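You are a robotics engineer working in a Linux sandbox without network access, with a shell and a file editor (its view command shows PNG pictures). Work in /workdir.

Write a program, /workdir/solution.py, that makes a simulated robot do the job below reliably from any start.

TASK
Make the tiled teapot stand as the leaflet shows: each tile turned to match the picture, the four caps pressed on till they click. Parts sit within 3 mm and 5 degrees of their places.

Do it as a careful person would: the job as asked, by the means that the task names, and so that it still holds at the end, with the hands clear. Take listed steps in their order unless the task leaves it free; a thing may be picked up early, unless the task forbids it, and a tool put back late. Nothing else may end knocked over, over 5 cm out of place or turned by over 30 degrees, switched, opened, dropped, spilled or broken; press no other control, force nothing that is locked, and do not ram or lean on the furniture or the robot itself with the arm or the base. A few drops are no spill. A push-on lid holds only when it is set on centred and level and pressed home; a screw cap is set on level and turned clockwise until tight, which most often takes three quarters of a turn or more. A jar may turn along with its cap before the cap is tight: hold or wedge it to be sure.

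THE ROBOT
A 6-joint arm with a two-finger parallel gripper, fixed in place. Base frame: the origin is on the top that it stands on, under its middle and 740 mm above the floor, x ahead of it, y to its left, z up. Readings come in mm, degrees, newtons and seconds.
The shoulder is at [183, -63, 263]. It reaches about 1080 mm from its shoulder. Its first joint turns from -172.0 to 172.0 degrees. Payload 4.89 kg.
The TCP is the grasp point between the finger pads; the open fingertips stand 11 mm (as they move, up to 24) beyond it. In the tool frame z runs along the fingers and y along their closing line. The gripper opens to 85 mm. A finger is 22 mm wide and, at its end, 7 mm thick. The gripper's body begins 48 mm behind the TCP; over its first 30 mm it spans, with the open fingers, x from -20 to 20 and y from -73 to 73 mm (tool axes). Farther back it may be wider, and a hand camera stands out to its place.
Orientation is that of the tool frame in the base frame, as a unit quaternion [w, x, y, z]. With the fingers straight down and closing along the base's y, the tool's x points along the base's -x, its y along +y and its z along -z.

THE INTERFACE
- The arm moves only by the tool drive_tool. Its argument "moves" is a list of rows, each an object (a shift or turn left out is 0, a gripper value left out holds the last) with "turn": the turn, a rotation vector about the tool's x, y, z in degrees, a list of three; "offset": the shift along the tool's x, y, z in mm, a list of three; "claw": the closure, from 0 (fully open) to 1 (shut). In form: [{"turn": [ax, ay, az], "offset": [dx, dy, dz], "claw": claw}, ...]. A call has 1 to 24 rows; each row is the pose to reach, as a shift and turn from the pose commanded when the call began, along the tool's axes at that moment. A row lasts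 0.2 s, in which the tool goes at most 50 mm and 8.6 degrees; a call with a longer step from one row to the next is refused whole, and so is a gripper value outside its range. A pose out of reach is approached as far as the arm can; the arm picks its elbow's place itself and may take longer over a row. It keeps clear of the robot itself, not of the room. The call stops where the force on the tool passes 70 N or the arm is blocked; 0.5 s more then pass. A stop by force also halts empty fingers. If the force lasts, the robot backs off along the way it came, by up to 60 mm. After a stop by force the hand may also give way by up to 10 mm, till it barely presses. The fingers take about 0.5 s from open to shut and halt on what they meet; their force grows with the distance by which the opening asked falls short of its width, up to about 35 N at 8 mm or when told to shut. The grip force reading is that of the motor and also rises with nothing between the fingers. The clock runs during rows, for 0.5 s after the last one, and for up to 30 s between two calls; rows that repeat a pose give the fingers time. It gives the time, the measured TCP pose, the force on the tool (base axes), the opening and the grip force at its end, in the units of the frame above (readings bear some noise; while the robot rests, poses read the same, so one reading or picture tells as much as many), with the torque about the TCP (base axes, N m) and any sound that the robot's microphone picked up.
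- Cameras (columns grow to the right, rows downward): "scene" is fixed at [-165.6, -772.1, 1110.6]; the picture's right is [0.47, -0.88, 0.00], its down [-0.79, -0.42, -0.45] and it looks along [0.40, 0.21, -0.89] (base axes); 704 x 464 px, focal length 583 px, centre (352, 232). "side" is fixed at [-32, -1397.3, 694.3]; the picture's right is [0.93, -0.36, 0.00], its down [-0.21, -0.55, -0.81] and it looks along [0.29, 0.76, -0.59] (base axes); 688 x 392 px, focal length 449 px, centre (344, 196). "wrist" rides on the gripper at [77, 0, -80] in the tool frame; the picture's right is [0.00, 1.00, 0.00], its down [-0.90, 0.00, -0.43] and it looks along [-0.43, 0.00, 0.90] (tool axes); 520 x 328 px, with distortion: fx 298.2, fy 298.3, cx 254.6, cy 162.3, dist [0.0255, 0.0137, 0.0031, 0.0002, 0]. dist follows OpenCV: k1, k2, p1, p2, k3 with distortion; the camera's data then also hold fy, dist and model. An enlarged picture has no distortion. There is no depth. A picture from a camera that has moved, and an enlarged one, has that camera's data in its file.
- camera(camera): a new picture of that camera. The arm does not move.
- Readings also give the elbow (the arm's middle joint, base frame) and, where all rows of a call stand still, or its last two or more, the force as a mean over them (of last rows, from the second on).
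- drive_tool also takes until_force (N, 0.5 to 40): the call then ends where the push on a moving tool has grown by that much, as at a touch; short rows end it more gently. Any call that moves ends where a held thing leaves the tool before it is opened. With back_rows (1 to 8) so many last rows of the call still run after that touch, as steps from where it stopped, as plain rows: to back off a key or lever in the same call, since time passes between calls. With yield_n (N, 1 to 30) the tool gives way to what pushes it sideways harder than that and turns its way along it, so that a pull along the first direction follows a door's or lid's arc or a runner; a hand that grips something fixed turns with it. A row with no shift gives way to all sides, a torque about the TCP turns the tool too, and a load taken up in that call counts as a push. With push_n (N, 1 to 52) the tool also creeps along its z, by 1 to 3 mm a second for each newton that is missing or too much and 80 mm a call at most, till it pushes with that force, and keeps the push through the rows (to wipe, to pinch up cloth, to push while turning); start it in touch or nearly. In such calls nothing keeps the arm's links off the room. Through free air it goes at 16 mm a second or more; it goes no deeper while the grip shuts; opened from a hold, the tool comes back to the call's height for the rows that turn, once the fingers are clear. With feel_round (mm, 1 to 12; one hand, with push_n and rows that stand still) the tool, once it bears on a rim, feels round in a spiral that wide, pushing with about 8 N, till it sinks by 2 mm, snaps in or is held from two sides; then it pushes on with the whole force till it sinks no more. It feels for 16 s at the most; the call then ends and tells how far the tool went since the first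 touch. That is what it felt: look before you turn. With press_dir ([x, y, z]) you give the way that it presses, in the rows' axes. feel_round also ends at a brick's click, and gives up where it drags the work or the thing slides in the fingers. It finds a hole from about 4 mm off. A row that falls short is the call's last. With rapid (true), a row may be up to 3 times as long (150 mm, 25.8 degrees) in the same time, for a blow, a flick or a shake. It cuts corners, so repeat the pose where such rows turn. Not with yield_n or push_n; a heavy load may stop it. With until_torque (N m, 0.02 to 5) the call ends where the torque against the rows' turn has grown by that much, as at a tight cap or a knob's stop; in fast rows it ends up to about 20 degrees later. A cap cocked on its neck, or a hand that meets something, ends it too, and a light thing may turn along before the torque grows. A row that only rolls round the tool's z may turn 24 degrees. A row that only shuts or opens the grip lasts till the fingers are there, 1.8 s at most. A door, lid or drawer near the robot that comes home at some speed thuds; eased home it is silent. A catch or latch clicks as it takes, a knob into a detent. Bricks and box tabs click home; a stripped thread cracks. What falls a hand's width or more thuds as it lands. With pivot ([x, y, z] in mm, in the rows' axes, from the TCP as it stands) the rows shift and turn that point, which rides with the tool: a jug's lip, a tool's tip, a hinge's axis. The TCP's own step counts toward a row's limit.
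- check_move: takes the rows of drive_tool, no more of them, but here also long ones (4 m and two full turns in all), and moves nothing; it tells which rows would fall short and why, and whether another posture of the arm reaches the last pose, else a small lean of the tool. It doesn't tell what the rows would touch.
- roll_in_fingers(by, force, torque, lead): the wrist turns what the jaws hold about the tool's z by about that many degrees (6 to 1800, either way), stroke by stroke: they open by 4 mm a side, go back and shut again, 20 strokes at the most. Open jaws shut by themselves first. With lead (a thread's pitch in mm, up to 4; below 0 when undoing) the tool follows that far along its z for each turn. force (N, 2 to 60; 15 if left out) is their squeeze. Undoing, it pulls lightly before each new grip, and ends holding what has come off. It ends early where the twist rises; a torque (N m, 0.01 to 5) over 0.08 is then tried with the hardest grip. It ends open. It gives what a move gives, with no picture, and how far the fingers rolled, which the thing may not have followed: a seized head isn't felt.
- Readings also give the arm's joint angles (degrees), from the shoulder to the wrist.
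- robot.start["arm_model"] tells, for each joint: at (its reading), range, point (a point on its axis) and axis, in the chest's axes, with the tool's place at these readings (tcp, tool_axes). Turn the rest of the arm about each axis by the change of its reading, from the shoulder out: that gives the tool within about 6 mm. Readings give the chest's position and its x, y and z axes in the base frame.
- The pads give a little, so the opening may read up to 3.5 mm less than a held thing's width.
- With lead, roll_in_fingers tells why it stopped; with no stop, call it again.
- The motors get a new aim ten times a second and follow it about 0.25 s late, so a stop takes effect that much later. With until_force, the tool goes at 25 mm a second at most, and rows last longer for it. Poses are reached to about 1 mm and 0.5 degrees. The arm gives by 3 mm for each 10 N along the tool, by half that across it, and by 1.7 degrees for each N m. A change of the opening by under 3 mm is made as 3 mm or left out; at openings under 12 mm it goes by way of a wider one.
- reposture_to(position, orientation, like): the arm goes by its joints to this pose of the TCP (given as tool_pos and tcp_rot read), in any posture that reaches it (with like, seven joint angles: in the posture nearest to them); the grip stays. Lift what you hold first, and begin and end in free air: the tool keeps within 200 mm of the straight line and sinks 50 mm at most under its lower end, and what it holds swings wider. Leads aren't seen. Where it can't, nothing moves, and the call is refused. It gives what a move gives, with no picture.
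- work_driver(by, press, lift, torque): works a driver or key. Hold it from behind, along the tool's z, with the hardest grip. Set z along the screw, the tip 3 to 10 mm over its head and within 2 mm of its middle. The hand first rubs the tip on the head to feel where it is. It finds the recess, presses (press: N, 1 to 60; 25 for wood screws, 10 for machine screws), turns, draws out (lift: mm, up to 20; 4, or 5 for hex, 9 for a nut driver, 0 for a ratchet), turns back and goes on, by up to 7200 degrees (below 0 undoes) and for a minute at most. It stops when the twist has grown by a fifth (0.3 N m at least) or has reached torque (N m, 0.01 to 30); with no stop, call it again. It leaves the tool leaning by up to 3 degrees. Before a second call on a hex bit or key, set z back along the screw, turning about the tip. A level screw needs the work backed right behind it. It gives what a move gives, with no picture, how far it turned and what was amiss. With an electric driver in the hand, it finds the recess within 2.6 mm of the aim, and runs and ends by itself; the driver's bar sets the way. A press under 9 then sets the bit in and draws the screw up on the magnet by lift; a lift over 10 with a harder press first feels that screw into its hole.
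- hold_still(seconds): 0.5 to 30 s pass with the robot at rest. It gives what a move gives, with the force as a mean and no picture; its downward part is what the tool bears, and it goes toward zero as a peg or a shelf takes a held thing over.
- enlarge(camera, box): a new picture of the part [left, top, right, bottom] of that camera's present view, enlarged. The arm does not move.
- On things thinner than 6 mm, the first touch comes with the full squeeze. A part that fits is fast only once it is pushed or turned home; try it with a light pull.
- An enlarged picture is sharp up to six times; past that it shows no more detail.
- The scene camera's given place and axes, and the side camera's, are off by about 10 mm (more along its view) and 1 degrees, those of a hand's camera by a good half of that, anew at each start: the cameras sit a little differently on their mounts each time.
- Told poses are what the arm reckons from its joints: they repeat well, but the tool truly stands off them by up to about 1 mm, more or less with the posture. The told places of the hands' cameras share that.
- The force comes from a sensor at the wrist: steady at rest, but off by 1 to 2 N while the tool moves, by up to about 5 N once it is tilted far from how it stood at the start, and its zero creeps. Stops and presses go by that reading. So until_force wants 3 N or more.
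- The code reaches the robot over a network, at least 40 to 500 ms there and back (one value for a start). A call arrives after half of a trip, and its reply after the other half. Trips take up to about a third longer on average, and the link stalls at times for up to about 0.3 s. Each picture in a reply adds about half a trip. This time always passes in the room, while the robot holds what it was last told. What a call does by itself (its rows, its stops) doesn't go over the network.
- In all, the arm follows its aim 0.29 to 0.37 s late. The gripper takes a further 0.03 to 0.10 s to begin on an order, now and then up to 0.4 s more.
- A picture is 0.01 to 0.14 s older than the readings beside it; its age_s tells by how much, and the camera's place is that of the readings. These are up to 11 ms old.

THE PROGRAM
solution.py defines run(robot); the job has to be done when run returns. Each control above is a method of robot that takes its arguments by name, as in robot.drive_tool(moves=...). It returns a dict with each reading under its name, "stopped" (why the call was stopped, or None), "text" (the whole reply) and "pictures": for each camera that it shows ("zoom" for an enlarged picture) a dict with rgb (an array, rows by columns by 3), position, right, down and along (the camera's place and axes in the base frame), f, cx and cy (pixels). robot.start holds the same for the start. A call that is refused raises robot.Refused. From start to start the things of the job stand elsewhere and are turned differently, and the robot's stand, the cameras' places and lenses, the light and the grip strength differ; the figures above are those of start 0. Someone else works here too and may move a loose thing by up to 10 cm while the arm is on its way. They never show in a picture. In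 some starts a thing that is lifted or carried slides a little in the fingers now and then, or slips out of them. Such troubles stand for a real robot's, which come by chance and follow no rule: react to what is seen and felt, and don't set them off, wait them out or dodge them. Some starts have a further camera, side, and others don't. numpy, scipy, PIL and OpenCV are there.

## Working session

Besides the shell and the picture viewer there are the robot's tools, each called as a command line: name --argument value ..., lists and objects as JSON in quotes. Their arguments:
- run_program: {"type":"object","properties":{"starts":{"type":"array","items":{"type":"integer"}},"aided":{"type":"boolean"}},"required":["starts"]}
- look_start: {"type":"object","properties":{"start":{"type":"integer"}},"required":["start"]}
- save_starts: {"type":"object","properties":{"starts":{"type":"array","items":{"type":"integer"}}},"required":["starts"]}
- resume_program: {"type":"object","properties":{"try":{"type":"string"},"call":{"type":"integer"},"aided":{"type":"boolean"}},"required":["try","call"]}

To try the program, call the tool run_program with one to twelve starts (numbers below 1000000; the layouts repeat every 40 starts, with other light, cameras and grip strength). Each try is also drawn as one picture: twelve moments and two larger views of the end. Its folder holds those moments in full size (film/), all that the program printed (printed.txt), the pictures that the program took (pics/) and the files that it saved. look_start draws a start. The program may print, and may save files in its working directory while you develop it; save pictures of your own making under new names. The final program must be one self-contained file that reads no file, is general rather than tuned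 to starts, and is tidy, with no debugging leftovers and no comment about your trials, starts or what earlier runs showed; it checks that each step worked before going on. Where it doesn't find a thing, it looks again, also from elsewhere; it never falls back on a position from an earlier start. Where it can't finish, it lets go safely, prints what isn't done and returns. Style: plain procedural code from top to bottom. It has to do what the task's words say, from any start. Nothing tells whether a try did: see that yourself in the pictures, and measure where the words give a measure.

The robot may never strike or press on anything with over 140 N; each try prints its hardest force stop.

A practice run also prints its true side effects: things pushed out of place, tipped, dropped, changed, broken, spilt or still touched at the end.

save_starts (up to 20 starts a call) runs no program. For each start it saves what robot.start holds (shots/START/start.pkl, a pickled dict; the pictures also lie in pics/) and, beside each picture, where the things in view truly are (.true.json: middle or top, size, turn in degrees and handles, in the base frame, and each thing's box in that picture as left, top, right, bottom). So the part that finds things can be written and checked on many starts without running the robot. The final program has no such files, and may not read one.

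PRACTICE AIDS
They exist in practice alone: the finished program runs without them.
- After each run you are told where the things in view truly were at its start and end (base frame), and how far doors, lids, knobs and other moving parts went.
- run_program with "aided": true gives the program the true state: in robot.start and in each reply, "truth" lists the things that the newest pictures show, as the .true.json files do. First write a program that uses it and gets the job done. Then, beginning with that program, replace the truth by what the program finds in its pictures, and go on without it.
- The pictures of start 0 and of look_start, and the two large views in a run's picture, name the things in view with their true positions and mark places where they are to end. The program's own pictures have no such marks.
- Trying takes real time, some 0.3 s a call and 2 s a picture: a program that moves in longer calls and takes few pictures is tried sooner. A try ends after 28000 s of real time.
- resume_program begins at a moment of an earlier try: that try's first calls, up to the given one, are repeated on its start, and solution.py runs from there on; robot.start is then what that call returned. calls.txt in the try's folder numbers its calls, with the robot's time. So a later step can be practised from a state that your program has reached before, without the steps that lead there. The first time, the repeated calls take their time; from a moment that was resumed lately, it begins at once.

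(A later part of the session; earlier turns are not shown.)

```bash
cd /workdir; cat src/6_handle.py
```

```text
# ---------------------------------------------------------------- picking up and setting down

def lying_frame(kind, T):
    """The frame of a loose part that has the most upright of its axes for z."""
    if kind == "cap":
        T = pose(*T[:3, 3], rz=bearing(T[:2, 2])) @ pose(ry=tilt(T))
        turns = [pose(ry=angle) for angle in (0, -90, 180)]
    else:
        turns = [pose(rx=angle) for angle in (0, 90, 180, 270)]
    frame = min((T @ turn for turn in turns), key=tilt)
    return pose(*T[:3, 3], rz=heading(frame)) if tilt(frame) < (8 if kind == "cap" else 2) else frame


def grasp_pose(place, T, frame, pitch):
    """The tool pose that grips a part at T across the y axis of a frame on it, and the width."""
    kind = place.kind
    half = np.abs((inv(frame) @ T)[:3, :3]).round() @ half_size(kind)
    if kind == "cap":
        half = np.where(np.abs((inv(frame) @ T)[:3, 2]) > 0.7, CAP_HALF, half_size(kind)[0])
    # A rail is held by its top alone, unless it can go straight in as a lower one.
    below = 6 - half[2] if kind == "rail" and tilt(T) + tilt(place.pose) > 45 else half[2] - 2
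    slope = np.radians(abs(pitch))
    aside = 11 * np.cos(slope)
    if kind == "cap" and pitch:
        aside = min(aside, (below * np.cos(slope) - 1) / np.sin(slope))
    low_corner = np.array([-11 * np.sign(pitch), 0, tip_reach(2 * half[1])])
    # A rail is held so far off its middle that the camera sees one of its ends.
    along = 93 - (arm.camera_mount @ arm.camera_fix)[0, 3] if kind == "rail" else 0
    grasp = frame @ pose(along - aside * np.sign(pitch), 0, -below, rx=180) @ pose(ry=pitch) @ pose(*-low_corner)
    too_low = max(0, 1.5 - fingertips(grasp, 2 * half[1])[:, 2].min())
    return pose(*frame[:3, 2] * too_low / frame[2, 2]) @ grasp, 2 * half[1]


def fingertips(T, width):
    """The outer corners of the fingertips, opened a little from this width."""
    return apply(T, box_corners((-11, -width / 2 - 10, tip_reach(width)), (11, width / 2 + 10, tip_reach(width))))


def clutter_map(kind, T, view):
    """Where a view shows edges of things other than the part at T.

    Round a part on the bare table, all that is not table stands higher, and counts much more.
    """
    scale = project(view, T[:3, 3])[1]
    shades = cv2.GaussianBlur(np.log(view.rgb + 15), (0, 0), 0.6 * scale)
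    steepness = length(np.dstack(np.gradient(shades, axis=(0, 1)))) * scale
    higher = (shades[..., 1] - shades[..., 0] < table_greenness() - 0.15) & (T[2, 3] < 11)
    bare = SimpleNamespace(**{**vars(view), "clear": view.clear.copy()})
    for corner in box_corners((-1.5, -1.5, 0), (1.5, 1.5, 0)):
        hide(bare, shell(kind, T) + corner)
    return np.float32((steepness > 0.13) + 7 * higher) * bare.clear


def under_fingers(frame, width):
    """Points in the plane of a frame on which the fingers come down to grip something this wide."""
    across = width / 2 + np.arange(1, 14)
    return apply(frame, np.dstack(np.meshgrid(np.arange(-13, 14), np.r_[across, -across], 0)))


def clutter(frame, width, views, maps):
    """How cluttered the ground under the open fingers is."""
    ground = under_fingers(frame, width)
    return np.mean([sample(one, project(view, ground)[0]) for view, one in zip(views, maps)])


def seats(place, grip, width):
    """The poses in the base's frame in which a part that is held like this can be put in."""
    # With the camera over the stand, a cap is seen against the table, not against the wood.
    yaw = bearing((room.base - room.base @ place.pose)[:2, 3]) if place.kind == "cap" else present_yaw()
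    found = []
    for turn in range(0, 360, place.symmetry):
        seat = place.pose @ pose(rz=turn)
        T = pose(*place.entry) @ seat @ inv(grip)
        if tilt(T) > 155 and (place.closing is None or abs(T[place.closing, 1]) > 0.9):
            found.append((abs(wrap(yaw_and_lean(room.base @ T)[0] - yaw)), turn, seat, room.base @ T))
    for _, _, seat, T in sorted(found):
        if all(can_be_at(T @ pose(rz=turn), width + 10) for turn in (-3, 3)):
            yield seat


def on_the_stand(points):
    """Whether any of the points lies in a pin or in a part that is fitted."""
    points = apply(inv(room.base), points)
    return bool(((length(np.abs(points[..., :2]) - PIN_AT) < 5) & (points[..., 2] < 37)).any()) or any(
        box_distance(apply(inv(place.seen), points), -half_size(place.kind), half_size(place.kind)).min() < 0.5
        for place in room.places if place.seen is not None)


def likeness(kind, A, B):
    """From 0 to 1, how nearly the fingers come down on the same ground at two poses of their tips."""
    between = inv(A) @ B
    return np.exp(-length(between[:2, 3] / (8 if kind == "cap" else 20, 3.5))) * (abs(between[1, 1]) > 0.9)


def grasp_plans(place, T, views):
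    """Ways to grip a part, the best first: the tool pose, the width, how the tool has to stand
    to set the part down, and whether the grip lets it go straight to its place."""
    kind, frame = place.kind, lying_frame(place.kind, T)
    maps = [clutter_map(kind, T, view) for view in views]
    turn_over = upset(T, place) > 50
    on_side = abs(tilt(T) - 90) < 45
    # Close to the robot's shoulder, a part can be put in only with the tool leaning away from it.
    lean = 10 * np.ceil(max(0, 197 - reach_of(apply(room.base, place.pose[:3, 3] + place.entry))) / 38)
    turns = range(0, 360, (90 if on_side else 15) if kind == "cap" else 180 if kind == "rail" or on_side else 90)
    shifts = {"rail": (0, 25, -25, 50), "cap": (0, 6, -6, 12, -12)}.get(kind, (0, 12, -12, 24, -24))
    # A part is turned over by leaning the hand one way to pick it up and another to set it down.
    flips = {"rail": [(0, pose(rx=50)), (0, pose(rx=-50))], "cap": [(50, pose(ry=-33))]}.get(kind, [(50, pose(ry=-47))])
    plans = []
    for turn, shift, aside in product(turns, shifts, (0, 3.2, -3.2)):
        turned = frame @ pose(rz=turn) @ pose(shift, aside)
        grasp, width = grasp_pose(place, T, turned, 0)
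        cost = 200 * clutter(turned, width, views, maps) + 10 * (inv(turned) @ grasp)[2, 3]
        tips = grasp @ pose(z=tip_reach(width))
        cost += 300 * on_the_stand(under_fingers(tips, width))
        cost += 200 * sum(likeness(kind, tips, bad) for bad in room.bad_grips)
        cost += abs(wrap(heading(turned) - present_yaw())) / 40 + 8 * abs(aside) + (30 + abs(shift) if shift else 0)
        for pitch in (0,) if shift else (0, 10, -10, 20, -20, 30, -30, 40, 50):
            grasp, width = grasp_pose(place, T, turned, pitch)
            tight = max(0, 15 - hand_room(grasp, width + 9))
            plans.append((cost + tight + abs(pitch) + 100, grasp, width, pose(ry=pitch), False))
            if not turn_over and abs(pitch) == lean and not shift:
                plans.append((cost + tight, grasp, width, pose(ry=pitch), True))
            for stance in (stance for first, stance in flips if turn_over and pitch == first):
                if upset(pose(rx=180) @ stance @ inv(grasp) @ T, place) < upset(T, place) - 30:
                    plans.append((cost + tight, grasp, width, stance, False))
    for cost, grasp, width, stance, direct in sorted(plans, key=lambda plan: plan[0]):
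        if hand_height(grasp) > 2 and can_be_at(grasp, width + 9):
            seat = next(seats(place, inv(grasp) @ T, width), None)
            if not direct or (seat is not None and best_posture(grasp)[1] == arm.side):
                log("plan cost", cost, "yaw", yaw_and_lean(grasp)[0], "lean", 180 - tilt(grasp), "stance", numbers(stance)[3:], direct, "room", hand_room(grasp, width + 9))  # DEV
                yield grasp, width, stance, direct


def hold(width):
    """Drives the fingers to this opening and waits for them."""
    move(arm.aim, width=width)


def sits_in_fingers():
    """Measures how the part sits in the fingers. False if it is gone, or has slid beyond telling.

    One picture gives a tile's whole pose, but that of a plain part only while it stays as it was gripped.
    """
    DEV.tag = "held"  # DEV
    held = arm.held
    slack = {"rail": (4, 0.1, 0.1, 0.1, 0.6, 0.1), "cap": (2, 2, 0.1, 0.5, 0.5, 0)}.get(held.kind, (6, 6, 6, 9, 9, 9))
    view = take_view(shell(held.kind, arm.tool @ held.grip), 10, of_held=True)
    expected = arm.tool @ held.grip
    for reach in (2.5, 6, 12) if held.kind in TILES else (2.5,):
        T, quality = measure(held.kind, expected, [view], reach, slack)
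        log("held", numbers(inv(arm.tool) @ T @ inv(expected) @ arm.tool)[3:], (inv(arm.tool) @ T)[:3, 3] - held.grip[:3, 3], "at", (inv(arm.tool) @ T)[:3, 3], "q", quality, "w", arm.width, dev_truth(held.kind, T)); dev_mark(held.kind, T)  # DEV
        stayed = shifted(held.kind, T, expected) < (4 if not held.direct else 1.6 if held.kind == "cap" else 2.6)
        if (stayed and quality > (0.5 if held.direct else 0.35)) or (held.kind in TILES and quality > 0.7):
            held.grip = inv(arm.tool) @ T
            return True
    return False


def check_grip():
    """Makes sure how the part sits in the fingers.

    A tile may mirror a lamp and a cap may not show against the wood, so the hand is turned or shifted if need be.
    """
    if sits_in_fingers():
        return
    here = arm.aim
    others = [here @ (pose(rz=60 * way) if arm.held.kind in TILES else pose(y=30 * way)) for way in (1, -1)]
    if not (any(travel(T) and sits_in_fingers() for T in others) and travel(here)):
        raise Trouble(f"the {arm.held.kind} has slid in the fingers")


def rake_in(T):
    """Draws the nearer end of a rail at T, which lies crosswise and too far out, towards the robot."""
    point = min(apply(T, [(-70, 0, 0), (70, 0, 0)]), key=reach_of)
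    way = unit(np.cross(T[:3, 0], UP))
    way *= np.sign(way @ to_easy_reach(point))
    for yaw in yaws_near(bearing(-way), 15)[:5]:
        start = downward(point - 34 * way + 2 * UP, yaw, 30 * np.cross(UP, way)) @ pose(z=-tip_reach(0))
        end = pose(*70 * way) @ start
        if travel(above(start, 35), 0, [start, end]):
            if feel_towards(start, step=3) < 1:
                feel_towards(end, 8, 4)
            move(pose(*40 * UP - 5 * way) @ arm.aim, step=15)
            return


def pick_up(place, T, views):
    """Picks up the part at T; if possible so that it can go straight to its place."""
    kind, up = place.kind, lying_frame(place.kind, T)[:3, 2]
    for grasp, width, stance, direct in grasp_plans(place, T, views):
        if abs(arm.width - width - 9) > 1:
            hold(width + 9)
        if travel(above(grasp, 45, up), None, [grasp]):
            break
    else:
        if kind == "rail" and reach_of(T[:3, 3]) > 850:
            rake_in(T)
        raise Trouble(f"the {kind} is out of the hand's reach")
    room.bad_grips.append(grasp @ pose(z=tip_reach(width)))     # till it has proved good

    DEV.tag = "pregrasp"  # DEV
    slack = (3, 3, 3, 3, 3, 1) if kind in TILES else (2, 2, 0.5, 0.3, 0.3, 1)
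    now, quality = measure(kind, T, [take_view(shell(kind, T), 10)], 3, slack)
    log("pregrasp", numbers(inv(T) @ now), quality); dev_mark(kind, now)  # DEV
    if quality < (0.35 if kind in TILES else 0.5) or length((now - T)[:3, 3]) > (3.5 if kind == "rail" else 2.5):
        raise Trouble(f"the {kind} is no longer where it was seen")
    grasp = pose(*(now - T)[:2, 3], max(0, (now - T)[2, 3])) @ grasp
    move(above(grasp, 18, up), step=15)
    if feel_towards(grasp, step=3) > 1:
        move(above(grasp, 30, up), step=15)
        raise Trouble(f"the fingers met something on their way round the {kind}")

    hold(max(0, width - 14))
    log("gripped", arm.width, "of", width, "force", arm.force, numbers(inv(grasp) @ arm.tool))  # DEV
    if not -4.5 < arm.width - width < 2:
        hold(width + 9)
        raise Trouble(f"the fingers missed the {kind}")
    grip = inv(arm.tool) @ now
    arm.held = SimpleNamespace(kind=kind, width=width, grasp=grasp, stance=stance, grip=pose(y=-grip[1, 3]) @ grip,
                               direct=direct and wrist_side() == arm.side)
    if feel_towards(above(grasp, 40), 10, 4) or not (kind in TILES or sits_in_fingers()):
        feel_towards(grasp, 4, 4)
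        release()
        raise Trouble(f"the {kind} did not come up cleanly")
    room.bad_grips.pop()
    room.hints = [hint for hint in room.hints if not covers(kind, T, hint.pose[:3, 3], 8)]


def release():
    """Opens the fingers just enough and draws them away."""
    held, arm.held = arm.held, None
    hold(held.width + 6)
    move(arm.aim @ pose(z=-30), step=10)


def tipping_stroke(held, T):
    """The stroke from T on in which a rail or tile is let go of that has to tip over; else nothing.

    The hand cannot lean far enough for that, so it draws the part over its lower edge.
    """
    flat_rail = held.kind == "rail" and abs(held.grip[2, 2]) > 0.9
    if tilt(T) > 140 or not (flat_rail or held.kind == "face-down tile"):
        return []
    return line(T, pose(*2 * UP - 90 * unit(T[:3, 2] * (1, 1, 0))) @ T, 31)


def resting_pose(held, middle, yaw):
    """The tool pose with this yaw that sets a held part down at a spot."""
    T = downward(middle, yaw) @ held.stance
    T = pose(*middle - (T @ held.grip)[:3, 3]) @ T
    return pose(z=-np.r_[shell(held.kind, T @ held.grip), fingertips(T, held.width)][:, 2].min()) @ T


def has_room(held, T, taken, margin):
    """Whether the hand at T and the part that it holds keep a margin from what lies at these places."""
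    for P in (T, *tipping_stroke(held, T)):
        middles, radii = hand_balls(P, held.width)
        if (hand_height(P) < -20 or hand_room(P, held.width) < 20
                or (length(taken[:, None] + 12 * UP - middles) < radii + margin).any()):
            return False
    for_fingers = np.array([0 if held.kind == "rail" else 16, 16, 0])
    return not covers(held.kind, lying_frame(held.kind, T @ held.grip), taken, margin + for_fingers).any()


def resting_poses(held):
    """Tool poses that set a held part down on the bare table, the roomy ones first.

    The part is turned a little more each time, in case its heading does not suit the wrist.
    The last pose puts it back where it lay.
    """
    for margin, spacing in ((20, 60), (10, 20)):
        for middle, taken in free_spots(spacing):
            yaws = yaws_near(present_yaw() + 20 * len(room.used_spots), 15)
            poses = [resting_pose(held, middle, yaw) for yaw in yaws]
            poses = [T for T in poses if has_room(held, T, taken, margin)]
            if any(best_posture(T, *tipping_stroke(held, T))[0] > 8 for T in poses):
                taken = taken_now(middle, 125 if held.kind == "rail" else 60)
                yield from (T for T in poses if has_room(held, T, taken, margin))
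    yield held.grasp


def set_down():
    """Sets the held part down, to be picked up anew."""
    held = arm.held
    for T in resting_poses(held):
        onward = [T, *tipping_stroke(held, T)]
        if travel(pose(z=30) @ T, None, [*onward, at_travel_height(onward[-1])]):
            break
    else:
        raise Trouble(f"there is nowhere to set the {held.kind} down")
    feel_towards(pose(z=-6) @ T, 5, 3)
    log("set down", arm.tool[2, 3] - T[2, 3], numbers(arm.tool @ held.grip)[:3], tilt(arm.tool @ held.grip))  # DEV
    for kind in (held.kind, *TILES) if held.kind == "face-down tile" else (held.kind,):
        add_hint(kind, at_height(arm.tool @ held.grip, 8), 1.5)
    room.used_spots.append((T @ held.grip)[:3, 3])
    stroke = tipping_stroke(held, arm.aim)
    if stroke:
        arm.held = None
        drive(stroke, held.width + 6, from_row=1)
    else:
        release()


def has_dropped_in(place, T):
    """Whether a rail or cap at T is down in this place, where it cannot be gripped anew."""
    T = at_height(T, max(T[2, 3], place.pose[2, 3]))
    return place.kind not in TILES and any(shifted(place.kind, T @ pose(rz=turn), room.base @ place.pose) < 3
                                           for turn in range(0, 360, place.symmetry))


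def fetch(place):
    """Gets a part for a place into the hand, by way of the bare table if it lies badly.

    Returns False if the place turns out to have its part already.
    """
    for _ in range(6):
        if found := find_part(place):
            if has_dropped_in(place, found[0]):
                return False
            pick_up(place, *found)
        elif place.kind in TILES and (found := find_part(room.turned_up)):
            pick_up(room.turned_up, *found)
        else:
            raise Trouble(f"no {place.kind} is to be found")
        if arm.held.direct:
            return True
        set_down()
    raise Trouble(f"no {place.kind} could be turned the right way up")


def clear_stand():
    """Moves loose parts that lie on the stand, where they may be in the way, to the bare table."""
    for kind in (*PARTS, "face-down tile"):
        places = [place for place in (*room.places, room.turned_up) if place.kind == kind and place.seen is None]
        for _ in places:
            found = next((found for found in find_litter(kind)
                          if not any(has_dropped_in(place, found[0]) for place in places)), None)
            if found is None:
                break
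            log("LITTER", kind, numbers(inv(room.base) @ found[0]))  # DEV
            pick_up(places[0], *found)
            set_down()


# ---------------------------------------------------------------- putting parts in

def check_base():
    """Looks whether the base still stands where it did, and measures it anew if not."""
    T, quality = measure("base", room.base, corner_views(square_yaw()), 3, (2, 2, 0, 0, 0, 1))
    log("base check", numbers(inv(room.base) @ T)[[0, 1, 5]], quality); dev_mark("base", T)  # DEV
    if quality < 0.5 or shifted("base", T, room.base) > 1.2:
        measure_base(12 if quality < 0.5 else 4)


def take_side(place):
    """Puts the wrist beyond the tool for a place near the robot, for which the elbow would have to fold up far.

    Folded up, the arm also bounces when it presses a cap. Its small errors change with the side,
    so the base is then measured anew.
    """
    near = 375 if place.kind == "cap" else 295 + half_size(place.kind)[0]
    side = 1 if reach_of(apply(room.base, place.pose[:3, 3])) > near else -1
    if side != arm.side:
        arm.side = side
        measure_base(4)


def line_up(goal, lift):
    """Holds the part this high over its goal, approaching anew if the arm lands badly."""
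    grip = arm.held.grip
    T = pose(z=lift) @ goal @ inv(grip)
    ends = np.outer((-1, 1), half_size(arm.held.kind) * (1, 1, 0))
    for attempt in range(3):
        move(pose(2, 2, 3) @ T @ pose(rz=1.2 + 0.1 * attempt), T, T)
        off = (apply(arm.tool @ grip, ends) - apply(goal, ends))[:, :2]
        if length(off).max() < 0.65:
            break
    log("lined up", attempt, off.ravel())  # DEV


def lower(place, goal):
    """Lowers the held part towards its goal, feeling round for the pins if it bears on them.

    Returns whether it has gone in. One that has slid onto a pin is not pulled off again.
    """
    def height():
        return (arm.tool @ arm.held.grip - goal)[2, 3]

    line_up(goal, place.lift)
    feel_towards(pose(z=-place.lift - (0 if place.entry[2] else 2.5)) @ arm.aim)
    log("lowered", numbers(inv(goal) @ arm.tool @ arm.held.grip), "F", arm.force, arm.reply["wrist_torque"])  # DEV
    gone_in = place.lift - 8.5 if place.kind == "rail" else 4.5
    for width in () if place.kind in TILES else (1.5, 3):
        if height() > gone_in:
            push_down(8, feel_round=width)
            log("felt round", numbers(inv(goal) @ arm.tool @ arm.held.grip), "F", arm.force, arm.reply["wrist_torque"])  # DEV
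    if height() < -1:
        move(pose(z=-height()) @ arm.aim)
    return height() < gone_in and apart(arm.tool @ arm.held.grip, goal) < 6


def slot_middle(place):
    """How far the middle of the gap that a tile goes into lies off its place, along y."""
    sides = [other.seen[1, 3] + np.sign(place.pose[1, 3] - other.pose[1, 3]) * half_size(other.kind)[1]
             for other in room.places if other.seen is not None
             and 1 < abs(other.pose[1, 3] - place.pose[1, 3]) < 50
             and abs(other.pose[0, 3] - place.pose[0, 3]) < half_size(other.kind)[0]]
    return np.mean(sides) - place.pose[1, 3] if place.kind in TILES and len(sides) == 2 else 0.0


def put_in(place):
    """Lowers the held part into its place and lets go of it there."""
    check_base()
    for attempt, dy in enumerate((0, 0.6, -0.6, 0, 1.1, -1.1) if place.kind in TILES else (0, 0, 0, 0)):
        if attempt == 3:
            measure_base(3)
        for seat in seats(place, arm.held.grip, arm.held.width):
            home = room.base @ pose(y=dy + slot_middle(place)) @ seat
            goal = pose(*room.base[:3, :3] @ place.entry) @ home
            T = goal @ inv(arm.held.grip)
            if travel(pose(z=40) @ T, None, [T]):
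                break
        else:
            raise Trouble(f"the arm cannot bring the {place.kind} to its place like this")
        check_grip()
        if lower(place, goal):
            if place.kind == "border tile" and place.entry[0]:
                move(pose(z=1) @ arm.aim)
                feel_towards(pose(*(home - goal)[:2, 3]) @ arm.aim)
            if place.entry[2]:      # pushed outward on its pins, an upper rail drops past the lower ones' shoulders
                move(pose(*0.8 * unit((home - room.base)[:2, 3])) @ arm.aim)
                log("pushed out", arm.force)  # DEV
            release()
            return
        move(pose(z=12) @ arm.aim, step=6)
    raise Trouble(f"the {place.kind} does not go into its place")


def fingertips_to(point, yaws):
    """Brings the shut fingertips to a point in the base's frame, as upright as the arm can."""
    point = apply(room.base, point)
    axes = np.cross(UP, [unit(to_easy_reach(point)), -room.leaflet[:3, 0]])
    yaws = sorted(heading(room.base) + np.array(yaws), key=lambda yaw: abs(wrap(yaw - present_yaw())))
    for lean, axis, skew, yaw in product((0, 4, 8, 13, 19), axes, (0, 10, -10), yaws):
        T = downward(point + 0.14 * lean * UP, yaw + skew, lean * axis) @ pose(z=-tip_reach(0))
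        if travel(T, 0, [pose(z=-20) @ T]):
            return
    raise Trouble("the fingertips cannot get to the stand")


def measure_placed(place, views):
    """The pose in the base's frame at which the views show the part in a place, or None."""
    slack = (5, 5, 0.2, 1, 1, 4) if place.kind in TILES else (0.3, 0.1, 0.1, 0, 0, 0.05)
    guesses = [room.base @ pose(x) @ place.pose for x in np.unique(np.linspace(0, place.entry[0], 3))]
    T, quality = max((measure(place.kind, T, views, 4, slack) for T in guesses), key=lambda fit: fit[1])
    log("placed", place.kind, (inv(room.base) @ T - place.pose)[:3, 3], numbers(inv(room.base @ place.pose) @ T)[3:], "q", quality); dev_mark(place.kind, T)  # DEV
    return inv(room.base) @ T if quality > (0.6 if place.kind in TILES else 0.45) else None


def look_at_placed(place):
    """Looks closely at the tile or rail in a place. Returns its pose in the base's frame, or None."""
    DEV.tag = "placed"  # DEV
    home = room.base @ place.pose
    yaw = present_yaw() if place.kind in TILES else bearing((home - room.base)[:2, 3])
    for turn in (0, 50, -50):
        if look_at(home[:3, 3], 190, yaws_near(yaw + turn)):
            view = take_view(shell(place.kind, home), 18)
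            seen = measure_placed(place, [view if place.kind in TILES else without_fitted(view)])
            if seen is not None:
                return seen
    return None


def sticks_out(place, seen):
    """The directions in which a tile is in the way of an upper rail or a tile that is still to come."""
    ways = []
    for other in room.places if place.kind in TILES else ():
        x, y = (other.pose - place.pose)[:2, 3].round()
        rail, tile = other.kind == "rail" and 0 < abs(x) < 50, x == 0 and abs(y) == TILE_PITCH
        if other.seen is None and (rail or tile):
            way = np.sign((x, 0, 0) if rail else (0, y, 0))
            if ((shell(place.kind, seen) - place.pose[:3, 3]) @ way).max() > (24.7 if rail else 25):
                ways.append(way)
    return ways


def sits_well(place, seen):
    """Whether a part seen like this is near enough to its place and leaves room for its neighbours."""
    if seen is None or sticks_out(place, seen):
        return False
    off = numbers(inv(place.pose) @ seen)
    return length(off[:3]) < 2.4 and length(off[3:]) < 4


def nudge(start, way, distance, force):
    """Lowers the shut fingertips to a point in the base's frame, and pushes sideways from there."""
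    fingertips_to(start + 19 * UP, bearing(way) + np.array([0, 180]))
    if feel_towards(pose(z=-19) @ arm.aim, step=4) > 2:
        raise Trouble("the fingertips met something on the stand")
    way = room.base[:3, :3] @ way
    feel_towards(pose(*distance * way) @ arm.aim, force, force / 3)
    log("pushed", distance, arm.force, (inv(room.base) @ arm.tool)[:3, 3])  # DEV
    move(pose(*-4 * way) @ arm.aim, pose(*25 * UP - 4 * way) @ arm.aim)


def draw_base_out():
    """Draws the base outward by its farthest pin if the nearest one is too close to the robot for the hand."""
    near, _, _, far = sorted((place for place in room.places if place.kind == "cap"),
                             key=lambda place: reach_of(apply(room.base, place.pose[:3, 3])))
    lack, way = 175 - reach_of(apply(room.base, near.pose[:3, 3])), unit((far.pose - near.pose)[:3, 3])
    if lack > 25:
        take_side(far)
        nudge(far.pose[:3, 3] - (FINGER_HALF + 11) * way - 5 * UP, way, 8 + min(lack, 45), 20)
        raise Trouble("the base stood too close to the robot, and has to be found anew")


def push_tile_in(place, seen, extra):
    """Pushes a tile, from the side on which it sticks out, up to its place."""
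    out = sticks_out(place, seen)[0]
    start = seen[:3, 3] * (1, 1, 0) + (TILE_HALF + FINGER_HALF + 3) * out + (BASE_TOP + 5) * UP
    nudge(start, -out, (seen - place.pose)[:3, 3] @ out + 2.8 + extra, 8)


def press_rail(place):
    """Presses a rail down, end by end, till both ends are felt to be at their height.

    An end that bears on a shoulder of its joint is pushed outward and rubbed lengthwise, by turns.
    """
    heights, out = [np.inf], unit(place.pose[:3, 3] * (1, 1, 0))
    for vigour, end in product((0, 1.3, 0, 2.2, 0, 2.2, 0), (-1, 1)):
        point = apply(place.pose, (55 * end, 0, 0))
        fingertips_to(point + 36 * UP, heading(place.pose) + np.array([0, 180]))
        heights.append(feel_towards(pose(z=-36) @ arm.aim, 10, 3) - half_size("rail")[2])
        log("rail top", tip_height(), heights[-1], arm.force)  # DEV
        if heights[-1] > 3 and vigour:
            way = -2.75 * end * (room.base @ place.pose)[:3, 0] - 4 * UP
            move(pose(z=-3 * vigour) @ arm.aim, pose(*vigour * way) @ arm.aim, step=1)
            log("rubbed", tip_height(), arm.force)  # DEV
        move(pose(z=25) @ arm.aim)
        if heights[-1] > 3 and not vigour:
            nudge(point - (FINGER_HALF + 13) * out + 8 * UP, out, 7, 3)
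        if np.abs(heights[-2:]).max() < 1.6:
            return
    raise Trouble("the rail does not lie flat in its place")


def press_cap(place):
    """Presses a cap down on its pin, harder and harder, till it has clicked."""
    for _ in range(2):
        fingertips_to(place.pose[:3, 3] + 22 * UP, range(0, 360, 45))
        if not 3.8 < feel_towards(pose(z=-22) @ arm.aim, 4) < 12:
            raise Trouble("the cap is not felt on its pin")
        log("cap top", tip_height(), arm.force)  # DEV
        for force in (30, 42, 52):
            push_down(force)
            log("pressed", force, tip_height(), arm.force)  # DEV
            if arm.clicks:
                break
        move(pose(z=45) @ arm.aim, step=10)
        if arm.clicks:
            return
    raise Trouble("the cap does not click")


def settle(place):
    """Brings the part that is in a place fully home, and makes sure that it is."""
    place.seen = None
    add_hint(place.kind, room.base @ place.pose, 3)
    if place.kind == "cap":
        press_cap(place)
    if place.kind == "rail":
        press_rail(place)
        check_base()
    for attempt in range(5):
        seen = place.pose if place.kind == "cap" else look_at_placed(place)
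        if sits_well(place, seen):
            place.seen = seen
            room.hints = [hint for hint in room.hints if apart(hint.pose, room.base @ seen) > 10]
            return
        if seen is None or not sticks_out(place, seen):
            break
        push_tile_in(place, seen, 0.3 * attempt)
    raise Trouble(f"the {place.kind} does not sit in its place")


def review(littered):
    """Looks over the tiles, and settles any that has shifted. On a littered stand one may be hidden."""
    DEV.tag = "review"  # DEV
    check_base()
    views = [take_view(shell("base", room.base)) for yaw in square_yaw() + np.array([0, 180])
             if look_at(apply(room.base, 27 * UP), 250, yaws_near(yaw))]
    for place in (place for place in room.places if place.kind in TILES):
        seen = measure_placed(place, views)
        if sits_well(place, seen):
            place.seen = seen
        elif place.seen is not None and (seen is not None or not littered):
            settle(place)
```

```bash
cd /workdir; cat src/7_main.py; cat src/1_motion.py
```

```text
# ---------------------------------------------------------------- the job

def new_place(kind, T, symmetry, lift, closing=None, entry=(0, 0, 0)):
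    """A part's place in the base's frame, with where the part has been seen once it is fitted.

    A part is let go of at its place plus entry, after coming straight down by lift.
    closing is the axis along which there is room for the fingers.
    """
    return SimpleNamespace(kind=kind, pose=T, symmetry=symmetry, lift=lift, closing=closing,
                           entry=np.array(entry, float), seen=None)


def leaflet_places():
    """The parts' places in the leaflet's order."""
    rail_z, tile_z, cap_z = BASE_TOP + 7, BASE_TOP + TILE_THICK / 2, BASE_TOP + 14 + CAP_HALF
    for y in (-PIN_AT, PIN_AT):
        yield new_place("rail", pose(0, y, rail_z), 180, 27)
    yield new_place("flower tile", pose(z=tile_z), 90, 18)
    for turn, out in ((90, 0), (270, 0), (0, 1), (180, -1)):
        yield new_place("border tile", pose(rz=turn) @ pose(TILE_PITCH, 0, tile_z), 360, 18, abs(out), (3 * out, 0, 0))
    for turn, out in ((0, 1), (90, -1), (180, -1), (270, 1)):
        corner = pose(rz=turn) @ pose(TILE_PITCH, TILE_PITCH, tile_z)
        yield new_place("corner tile", corner, 360, 18, 0, (18 * out, 0, 0))
    for x in (-PIN_AT, PIN_AT):
        yield new_place("rail", pose(x, 0, rail_z, rz=90) @ pose(rx=180), 180, 14, entry=(0, 0, 6.5))
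    for turn in range(0, 360, 90):
        yield new_place("cap", pose(rz=turn) @ pose(PIN_AT, PIN_AT, cap_z), 15, 15.5)


def begin(robot):
    """Takes in the first readings. The scene camera is aimed at the middle of the work area."""
    start = robot.start
    arm.robot, arm.chest, arm.held = robot, start["chest position"], None
    arm.model = {name: np.array(value, float) for name, value in start["arm_model"].items()}
    arm.hub, arm.side, arm.clicks, arm.adrift = arm.model["point"][0][:2], 1, 0, False
    note(start)
    arm.aim, arm.camera_fix = arm.tool, np.eye(4)
    arm.lens = as_view(start["pictures"]["wrist"])
    arm.camera_mount, arm.pictures = inv(arm.tool) @ arm.lens.told, 1
    eye, along = (np.array(start["pictures"]["scene"][key]) for key in ("position", "along"))
    room.middle = eye - along * eye[2] / along[2]
    room.leaflet, room.base, room.known, room.surveys = None, None, False, 0
    room.hints, room.bad_grips, room.used_spots = [], [], []
    room.places = list(leaflet_places())
    room.turned_up = new_place("face-down tile", pose(rx=180), 90, 0)      # how a tile on its face has to end


def let_go():
    """Ends a step that went wrong with an empty hand."""
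    if arm.held:
        note(arm.robot.hold_still(seconds=1))
        if arm.width > arm.held.width - 5:
            set_down()
        else:
            add_hint(arm.held.kind, at_height(arm.tool @ arm.held.grip, 10), 3)
            arm.held = None


def next_place():
    return next((place for place in room.places if place.seen is None), None)


def next_step(failures):
    """Does the next thing that the leaflet asks for. Returns False when nothing is left."""
    let_go()
    if not room.known:
        views = survey()
        find_base_and_leaflet(views)
        calibrate()
        room.leaflet = measure("leaflet", room.leaflet, views, 16, LEVEL, fine=8)[0]
        draw_base_out()
        gather_hints(views)
        room.known = True
    place = next_place()
    log("=====", place and place.kind, place and place.pose[:2, 3], dev_state())  # DEV
    if failures % 3 == 2:
        clear_stand()
    if failures > 1 or place is None or place.entry[2]:     # the tiles have to be right before an upper rail goes on
        review(littered=failures > 0 and place is not None)
        place = next_place()
    if place is not None:
        take_side(place)
        if fetch(place):
            put_in(place)
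        settle(place)
        arm.clicks, room.surveys, room.bad_grips, room.used_spots = 0, 0, [], []
    return place is not None


def withdraw(start):
    """Takes the empty hand well clear of the stand."""
    try:
        let_go()
        if not travel(start, OPEN):
            look_at(room.middle, 430, yaws_near(present_yaw()))
    except (Trouble, arm.robot.Refused) as trouble:
        print(f"Not done: taking the hand away, as {trouble}.")


def run(robot):
    """Works through the leaflet. A step that fails is begun anew from what can be seen."""
    robot = DevRobot(robot)  # DEV
    begin(robot)
    start, failures, busy = arm.tool, 0, True
    dev_begin(robot)  # DEV
    while busy and failures < 14 and room.surveys < 12:
        try:
            busy, failures = next_step(failures), 0
        except (Trouble, robot.Refused) as trouble:
            failures += 1
            print(f"A step failed: {trouble}.")
            log("TROUBLE", trouble)  # DEV
        finally:  # DEV
            dev_save()  # DEV
    withdraw(start)
    missing = [place.kind for place in room.places if place.seen is None]
    print("Not done: " + ", ".join(missing or ["the last check"]) if busy else "The stand is finished.")
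"""Assembles the tiled teapot stand in the leaflet's order.

The two lower rails go onto the base's pins, then come the nine tiles, the two upper
rails and the four caps. Each part is found and measured with the hand camera, turned
over on the bare table if need be, lowered into its place by touch, and checked there:
a tile by sight, a rail by touch and sight, a cap by its click.

Lengths are in mm and angles in degrees. A pose is a 4 x 4 matrix, in the robot's
base frame unless it is said to be in another one.
"""
import re
from functools import lru_cache
from itertools import product, takewhile
from types import SimpleNamespace

import cv2
import numpy as np
from scipy.ndimage import gaussian_filter1d
from scipy.spatial.transform import Rotation

OPEN = 85.0                # the gripper's widest opening
FINGER_HALF = 11.0         # half a finger's width
TRAVEL_Z = 90.0            # height of the TCP at which a held part clears the stand
SURVEY_Z = 330.0           # height of the TCP at which the hand clears the leaflet
POST = (-110.0, -135.0)    # where the mast on the robot's pedestal stands
COLUMN = 72.0              # the radius of the robot's foot
BASE_TOP, BOARD_TOP = 14.0, 9.0
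PIN_AT, TILE_PITCH = 82.0, 48.0
LEAFLET_LEAN = 30.0
UP = np.array([0.0, 0.0, 1.0])

arm = SimpleNamespace()    # the robot, its last readings and its calibration
room = SimpleNamespace()   # what has been seen on the table


class Trouble(Exception):
    """A step did not work out."""


# ---------------------------------------------------------------- geometry

def pose(x=0.0, y=0.0, z=0.0, rx=0.0, ry=0.0, rz=0.0):
    """The pose with this shift and this rotation vector."""
    T = np.eye(4)
    T[:3, :3] = cv2.Rodrigues(np.radians([float(rx), float(ry), float(rz)]))[0]
    T[:3, 3] = x, y, z
    return T


def numbers(T):
    """The shift and rotation vector of a pose."""
    return np.r_[T[:3, 3], Rotation.from_matrix(T[:3, :3]).as_rotvec(degrees=True)]


def inv(T):
    return np.linalg.inv(T)


def apply(T, points):
    return np.asarray(points, float) @ T[:3, :3].T + T[:3, 3]


def length(v):
    return np.linalg.norm(v, axis=-1)


def unit(v):
    return v / (length(v)[..., None] + 1e-12)


def wrap(angle, period=360.0):
    return (angle + period / 2) % period - period / 2


def bearing(v):
    return np.degrees(np.arctan2(v[1], v[0]))


def heading(T):
    """Where the x axis of a pose points, seen from above."""
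    return bearing(T[:2, 0])


def tilt(T):
    """The angle between the z axis of a pose and straight up."""
    return np.degrees(np.arccos(np.clip(T[2, 2], -1, 1)))


def apart(A, B):
    """The distance between two poses, seen from above."""
    return length(A[:2, 3] - B[:2, 3])


def downward(place, yaw, lean=(0, 0, 0)):
    """The tool pose with the fingers down and the camera towards yaw, then leant over."""
    return pose(*place, *lean) @ pose(rz=yaw) @ pose(rx=180)


def yaw_and_lean(T):
    """The yaw and lean with which downward gives a tool pose."""
    lean = unit(np.cross(T[:3, 2], UP)) * (180 - tilt(T))
    return heading(pose(0, 0, 0, *-lean) @ T), lean


def at_height(T, z):
    return pose(z=z - T[2, 3]) @ T


def box_corners(low, high):
    return np.array(list(product(*zip(low, high))), float)


def box_distance(points, low, high):
    """How far points lie outside a box; below zero inside it."""
    beyond = np.maximum(np.subtract(low, points), np.subtract(points, high))
    return length(np.maximum(beyond, 0)) + np.minimum(beyond.max(-1), 0)


# ---------------------------------------------------------------- the arm's shape

def tip_reach(width):
    """How far the fingertips stand beyond the TCP at this opening."""
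    return np.sqrt(57.15 ** 2 - (width / 2 - 5.7) ** 2) - 32.95


def arm_frames(angles):
    """A point on each joint's axis, the axes and the tool pose at these joint angles."""
    model = arm.model
    T, points, axes = pose(*arm.chest), [], []
    for point, axis, turn in zip(model["point"], model["axis"], angles - model["at"]):
        points.append(apply(T, point))
        axes.append(T[:3, :3] @ axis)
        step = pose(0, 0, 0, *(axis * turn))
        step[:3, 3] = point - step[:3, :3] @ point
        T = T @ step
    tool = pose(*model["tcp"])
    tool[:3, :3] = model["tool_axes"].T
    return np.array(points), np.array(axes), T @ tool


def solve_joints(T, angles):
    """Joint angles near the given ones that reach T, with the joints' places and axes; or None."""
    for _ in range(25):
        points, axes, tool = arm_frames(angles)
        turn = cv2.Rodrigues(T[:3, :3] @ tool[:3, :3].T)[0].ravel()
        miss = np.r_[T[:3, 3] - tool[:3, 3], 200 * turn]
        if length(miss) < 0.3:
            return angles, points, axes
        J = np.c_[np.cross(axes, tool[:3, 3] - points), 200 * axes].T
        step = np.degrees(J.T @ np.linalg.solve(J @ J.T + 4 * np.eye(6), miss))
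        angles = angles + step * min(1, 20 / np.abs(step).max())
    return None


def obstacle_distance(points):
    """How far points are from the leaflet's stand and from the robot's pedestal."""
    distance = box_distance(points, (-165, -190, 55), (165, 105, 100))
    if room.leaflet is None:
        return distance
    sheet = box_distance(apply(inv(room.leaflet @ pose(ry=LEAFLET_LEAN)), points), (0, -213, -10), (20, 213, 303))
    prop = box_distance(apply(inv(room.leaflet), points), (100, -213, -10), (195, 213, 150))
    return np.minimum(distance, np.minimum(sheet, prop))


def hand_balls(T, width):
    """The middles and radii of balls that cover the hand; the first six are the fingers."""
    side = width / 2
    balls = [(0, s * y, z, r) for y, z, r in
             ((side + 3, 12, 11), (side + 6, -10, 14), (side + 12, -35, 20), (44, -66, 22)) for s in (-1, 1)]
    balls = np.array(balls + [(0, 0, -90, 38), (0, 0, -125, 42), (0, 0, -180, 50),
                              (0, 0, -242, 60), (82, 0, -91, 30)], float)
    return apply(T, balls[:, :3]), balls[:, 3]


def hand_room(T, width):
    """The least gap between the hand, with its camera and what it holds, and the obstacles."""
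    middles, radii = hand_balls(T, width)
    gap = (np.minimum(obstacle_distance(middles), reach_of(middles) - COLUMN) - radii).min()
    if arm.held:
        half = half_size(arm.held.kind)
        edges = np.linspace(*np.split(box_corners(-half, half), 2), 9)
        gap = min(gap, obstacle_distance(apply(T @ arm.held.grip, edges)).min())
    return gap


def hand_height(T):
    """How far the hand's body and camera are above the stand or any part that may lie there."""
    middles, radii = hand_balls(T, 0)
    over_stand = length(middles[:, :2] - room.middle[:2]) < 135 + radii
    return (middles[:, 2] - radii - np.where(over_stand, 41, 23))[6:].min()


def reach_of(places):
    """How far places are from the arm's first joint, seen from above."""
    return length(places[..., :2] - arm.hub)


def to_easy_reach(places):
    """The level way from places to the ring round the robot where the arm works best."""
    out = (places - np.r_[arm.hub, 0]) * (1, 1, 0)
    return (500 + 70 * arm.side) * unit(out) - out


def arm_room(path, angles):
    """The least gap that the arm's links keep on a path from these joint angles.

    What a joint has left of its range, and what the elbow lacks of being folded or straight, counts as a gap too.
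    """
    least, (low, high) = np.inf, arm.model["range"].T
    for T in path:
        solved = solve_joints(T, angles)
        if solved is None or least < -15:
            return -np.inf
        angles, points, axes = solved
        shoulder, elbow, wrist1, wrist2 = points[2:6]
        thick = np.r_[np.linspace(shoulder, elbow + 131 * axes[1], 10), [elbow + 20 * axes[1], elbow + 75 * axes[1]]]
        thin = np.r_[np.linspace(elbow, wrist1, 16), np.linspace(wrist1 - 20 * axes[1], wrist2, 5)]
        least = min(least, obstacle_distance(thick).min() - 62, obstacle_distance(thin).min() - 44,
                    thin[:, 2].min() - 85, length(thin[:, :2] - POST).min() - 130,
                    length(apply(T, (0, 0, -230)) - shoulder) - 128, 7 * (158.7 - angles[3]), 4 * (angles[3] - 4),
                    5 * np.minimum(angles - low, high - angles)[low < high].min())
    return least


def wrist_side():
    """1 if the forearm ends on the robot's side of the tool, -1 if it ends beyond it."""
    return int(np.sign(arm.angles[5]))


def usual_angles(T, side):
    """Rough joint angles that reach T with the elbow up and the wrist on this side."""
    out = apply(T, (0, 0, -242))[:2] - arm.hub
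    first = bearing(out) - np.degrees(np.arcsin(min(1, 134 / length(out))))
    raised = np.degrees(np.arcsin(np.clip((length(out) - 20 - 100 * side) / 817, 0.2, 0.95)))
    half_turn = 90 + 90 * side
    return np.array([first, raised, 0, 180 - 2 * raised, half_turn - raised, 90 * side,
                     wrap(first - yaw_and_lean(T)[0] + half_turn)])


def best_posture(*path):
    """The gap that the links keep on a path, and the wrist's side for it.

    The wrist changes sides only with an empty hand, and all work at a place is done from one side.
    """
    at_stand = length(path[-1][:2, 3] - room.middle[:2]) < 130 and path[-1][2, 3] < 200
    for side in [wrist_side()] if arm.held else [arm.side] if at_stand else sorted({arm.side, 1}):
        gap = arm_room(path, usual_angles(path[0], side))
        if gap > 8:
            break
    return gap, side


def can_be_at(T, width):
    return hand_room(T, width) > 3 and best_posture(T)[0] > 12


def above(T, height, up=UP):
    """The tool pose this far above T; aslant where the arm's reach or an overhang asks for it."""
    out, along = unit(to_easy_reach(T[:3, 3])), unit(np.cross(T[:3, 1], UP))
    slants = [*np.outer((0, 0.15, 0.3), out), *np.outer((0.6, 1.2, 2, 3), along * np.sign(along @ out))]
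    poses = [pose(*height * (up + slant)) @ T for slant in slants]
    need = min(8, hand_room(T, arm.width) - 1)
    free = [P for P in poses if all(hand_room(between, arm.width) > need for between in line(T, P, 12))] or poses
    return next((P for P in free[:3] if best_posture(P)[0] > 14), free[0])


# ---------------------------------------------------------------- moving

def line(A, B, step=45.0, turn=8.0):
    """Poses from A (left out) to B, at most one row apart."""
    way = numbers(inv(A) @ B)
    count = int(max(1, np.ceil(length(way[:3]) / step), np.ceil(length(way[3:]) / turn)))
    return [A @ pose(*(way * (k + 1) / count)) for k in range(count)]


def sweep(A, B, spin, curved, detour, timing):
    """Poses from A to B, straight or curved round the robot, while the hand spins."""
    a, b = complex(*(A[:2, 3] - arm.hub)), complex(*(B[:2, 3] - arm.hub))
    (yaw, lean_a), (_, lean_b) = yaw_and_lean(A), yaw_and_lean(B)
    t = np.linspace(0, 1, 600)
    track = a + (b - a) * t
    if curved:
        track = np.interp(t, (0, 1), np.abs([a, b])) * np.exp(1j * np.interp(t, (0, 1), np.angle([a, b])))
    place = np.c_[arm.hub[0] + track.real, arm.hub[1] + track.imag, np.interp(t, (0, 1), (A[2, 3], B[2, 3]))]
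    place += np.outer(np.interp(t, (0, 0.25, 0.75, 1), (0, 1, 1, 0)), detour)
    turned = spin * np.interp(t, timing, (0, 1))
    effort = np.maximum(length(np.diff(place, axis=0)) / 38,
                        (np.abs(np.diff(turned)) + np.diff(t) * length(lean_b - lean_a)) / 7)
    effort = np.r_[0, np.cumsum(effort + 1e-6)]
    picks = np.searchsorted(effort, np.linspace(0, effort[-1], int(effort[-1]) + 2)[1:-1])
    return [downward(place[k], yaw + turned[k], lean_a + (lean_b - lean_a) * t[k]) for k in picks] + [B]


def rows_for(path):
    """The rows for a path, with turns that run on past half a circle."""
    rows, turn = [], np.zeros(3)
    for T in path:
        way = numbers(inv(arm.aim) @ T)
        turn = way[3:] - 360 * unit(way[3:]) * (length(way[3:] - turn) > 180)
        rows.append({"offset": way[:3].tolist(), "turn": turn.tolist()})
    return rows


def robot_objection(path):
    """What the robot has against a path, such as that it would meet itself; or nothing."""
    rows = list(takewhile(lambda row: length(row["turn"]) < 290, rows_for(path)))
    picks = np.unique(np.linspace(len(rows) - 1, 0, min(24, len(rows))).round().astype(int))
    text = arm.robot.check_move(moves=[rows[k] for k in picks])["text"]
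    if "short by" in text: log("check:", path[-1][:3, 3], text[text.index("("):][:90])  # DEV
    return text if "short by" in text else ""


def note(reply):
    """Keeps the readings of a reply."""
    w, x, y, z = reply["tcp_rot"]
    arm.tool = pose(*reply["tool_pos"], *Rotation.from_quat([x, y, z, w]).as_rotvec(degrees=True))
    arm.angles = np.array(reply["joint angles"], float)
    arm.width = reply["grip_width"]
    arm.force = np.array(reply["ft_force"], float)  # DEV
    arm.reply = reply
    arm.clicks += len(re.findall("^heard:.*(snap|click)", reply["text"], re.MULTILINE))
    dev_note(reply)  # DEV


def drive(path, width=None, from_row=0, **options):
    """Runs the tool along a path, with this opening from a row on. Returns False if it was stopped or fell short."""
    for first in range(0, len(path), 24):
        piece = path[first:first + 24]
        rows = rows_for(piece)
        if width is not None:
            rows[from_row]["claw"] = float(np.clip(1 - width / OPEN, 0, 1))
        note(arm.robot.drive_tool(moves=rows, **options))
        if arm.reply["stopped"] or "out of reach" in arm.reply["text"]:
            arm.aim, arm.adrift = arm.tool, True
            return False
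        arm.aim = piece[-1]
    return True


def reposture(T, like=None):
    """Takes the tool by the joints to a pose nearby, in free air. This also gives the robot its aim anew."""
    log("anchor", numbers(inv(T) @ arm.tool))  # DEV
    x, y, z, w = Rotation.from_matrix(T[:3, :3]).as_quat().tolist()
    like = arm.angles if like is None else like
    try:
        note(arm.robot.reposture_to(position=T[:3, 3].tolist(), orientation=[w, x, y, z], like=like.tolist()))
        arm.aim, arm.adrift = T, False
    except arm.robot.Refused:
        log("REPOSTURE refused")  # DEV
        arm.aim = arm.tool
        move(T, T)


def routes(A, B):
    """Paths from A to B that keep the hand off the obstacles, the simplest first."""
    spin = wrap(yaw_and_lean(B)[0] - yaw_and_lean(A)[0])
    back = -room.leaflet[:3, 0] if room.leaflet is not None else np.zeros(3)
    easy = unit(to_easy_reach((A[:3, 3] + B[:3, 3]) / 2))
    need = min(12, hand_room(A, arm.width) - 1, hand_room(B, arm.width) - 1)
    detours = [(0, 0, 0), 50 * (back + UP), 90 * easy + 40 * UP, 130 * UP, 125 * (back + UP),
               130 * easy + 260 * UP, (140, 0, 30)]
    for detour, timing, curved, turn in product(detours, ((0, 1), (0.3, 0.7), (0, 0.4), (0.6, 1)), (True, False),
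                                                (spin, spin - np.copysign(360, spin))):
        path = sweep(A, B, turn, curved, detour, timing)
        if all(hand_room(T, arm.width) > need and hand_height(T) > 10 for T in path):
            yield path


def at_travel_height(T):
    return above(T, max(0, TRAVEL_Z - T[2, 3], 35 - hand_height(T)))


def unfold():
    """Takes the tool up and outward from where the arm is in its own way: straight as far as that goes."""
    place = arm.aim[:3, 3]
    T = downward(place + 40 * unit(to_easy_reach(place)) + 70 * UP, yaw_and_lean(arm.aim)[0])
    drive(line(arm.aim, T, step=15))
    reposture(T)


def take_route(T, width, onward, gap):
    """Takes the tool up, over and down to T, on a route that leaves the links about this gap, if there is one."""
    start, end = at_travel_height(arm.aim), at_travel_height(T)
    rise = line(arm.aim, start) if start[2, 3] > arm.aim[2, 3] + 1 else []
    need, asked = min(40, gap, arm_room([arm.aim, *rise], arm.angles)) - 6, 0
    for middle in routes(start, end):
        path = rise + middle + line(end, T, step=25)
        if arm_room([*path, *onward], arm.angles) <= need:
            continue
        objection = robot_objection([*path, *onward])
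        if not objection:
            if not drive(path + [T], width) and arm.reply["stopped"]:
                raise Trouble("the arm stopped on its way: " + arm.reply["stopped"])
            arrived = arm.aim is T
            if arrived and (arm.adrift or length((arm.tool - T)[:3, 3]) > 1.8):
                reposture(T)
            return arrived
        asked += 1
        if "(row 1:" in objection and (rise or asked > 10):
            unfold()
            raise Trouble("the arm was in its own way")
        if asked == (2 if "no clear posture" in objection else 14):
            break
    return False


def swing_wrist(side):
    """Swings the wrist over to a side, at a spot well in front of the leaflet."""
    points = [apply(pose(*arm.hub, rz=turn), (400, 0, 150)) for turn in range(-110, 111, 10)]
    points = [point for point in points if apply(inv(room.leaflet), point)[0] < -300]
    for point in sorted(points, key=lambda point: length(point - room.middle))[:4]:
        yaw = usual_angles(downward(point, 0), side)[0] + 90
        T = downward(point, yaw + 180 * (abs(wrap(yaw - yaw_and_lean(arm.aim)[0])) > 90))
        if take_route(T, None, (), 20):
            reposture(T, usual_angles(T, side))
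            log("SWUNG", side, point, arm.angles)  # DEV
            if wrist_side() == side:
                return
    raise Trouble("the wrist cannot be swung over")


def turn_from_mast():
    """Turns the arm away from the mast, which bars its way outward, if it is drawn in beside it."""
    turn = np.clip(arm.angles[0], -80, 80) - arm.angles[0]
    turned = pose(*arm.hub, rz=turn) @ pose(*-arm.hub) @ at_travel_height(arm.aim)
    return abs(turn) > 10 and reach_of(arm.aim[:3, 3]) < 330 and take_route(turned, None, (), 20)


def travel(T, width=None, onward=()):
    """Takes the tool to T through free air, if there is a way there and on through the onward poses."""
    if hand_room(T, max(arm.width, width or 0)) < 3:
        return False
    end = at_travel_height(T)
    gap, side = best_posture(end, *line(end, T, step=25), *onward)
    if gap > 8 and side != wrist_side():
        swing_wrist(side)
    return gap > 8 and (take_route(T, width, onward, gap) or (turn_from_mast() and take_route(T, width, onward, gap)))


def move(*poses, step=45.0, width=None):
    """Runs the tool straight from pose to pose, over short ways that should be free."""
    path = [T for A, B in zip((arm.aim, *poses), poses) for T in line(A, B, step)]
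    if not drive(path, width):
        raise Trouble("the arm did not get there: " + (arm.reply["stopped"] or "out of reach"))


def feel_towards(T, force=5.0, step=2.0):
    """Moves slowly towards T till the tool touches something. Returns how far it fell short."""
    way, adrift = unit((T - arm.aim)[:3, 3]), arm.adrift
    if drive(line(arm.aim, T, step=step), until_force=force):
        return 0.0
    if "as was asked" not in (arm.reply["stopped"] or ""):
        raise Trouble("the arm did not get there: " + (arm.reply["stopped"] or "out of reach"))
    short = way @ (T - arm.tool)[:3, 3]
    arm.aim, arm.adrift = pose(*-short * way) @ T, adrift
    return short


def push_down(force, **options):
    """Lets the tool push straight down with this force."""
    drive([arm.aim] * 6, push_n=force, press_dir=(-arm.aim[2, :3]).tolist(), **options)
    arm.aim, arm.adrift = arm.tool, True
```

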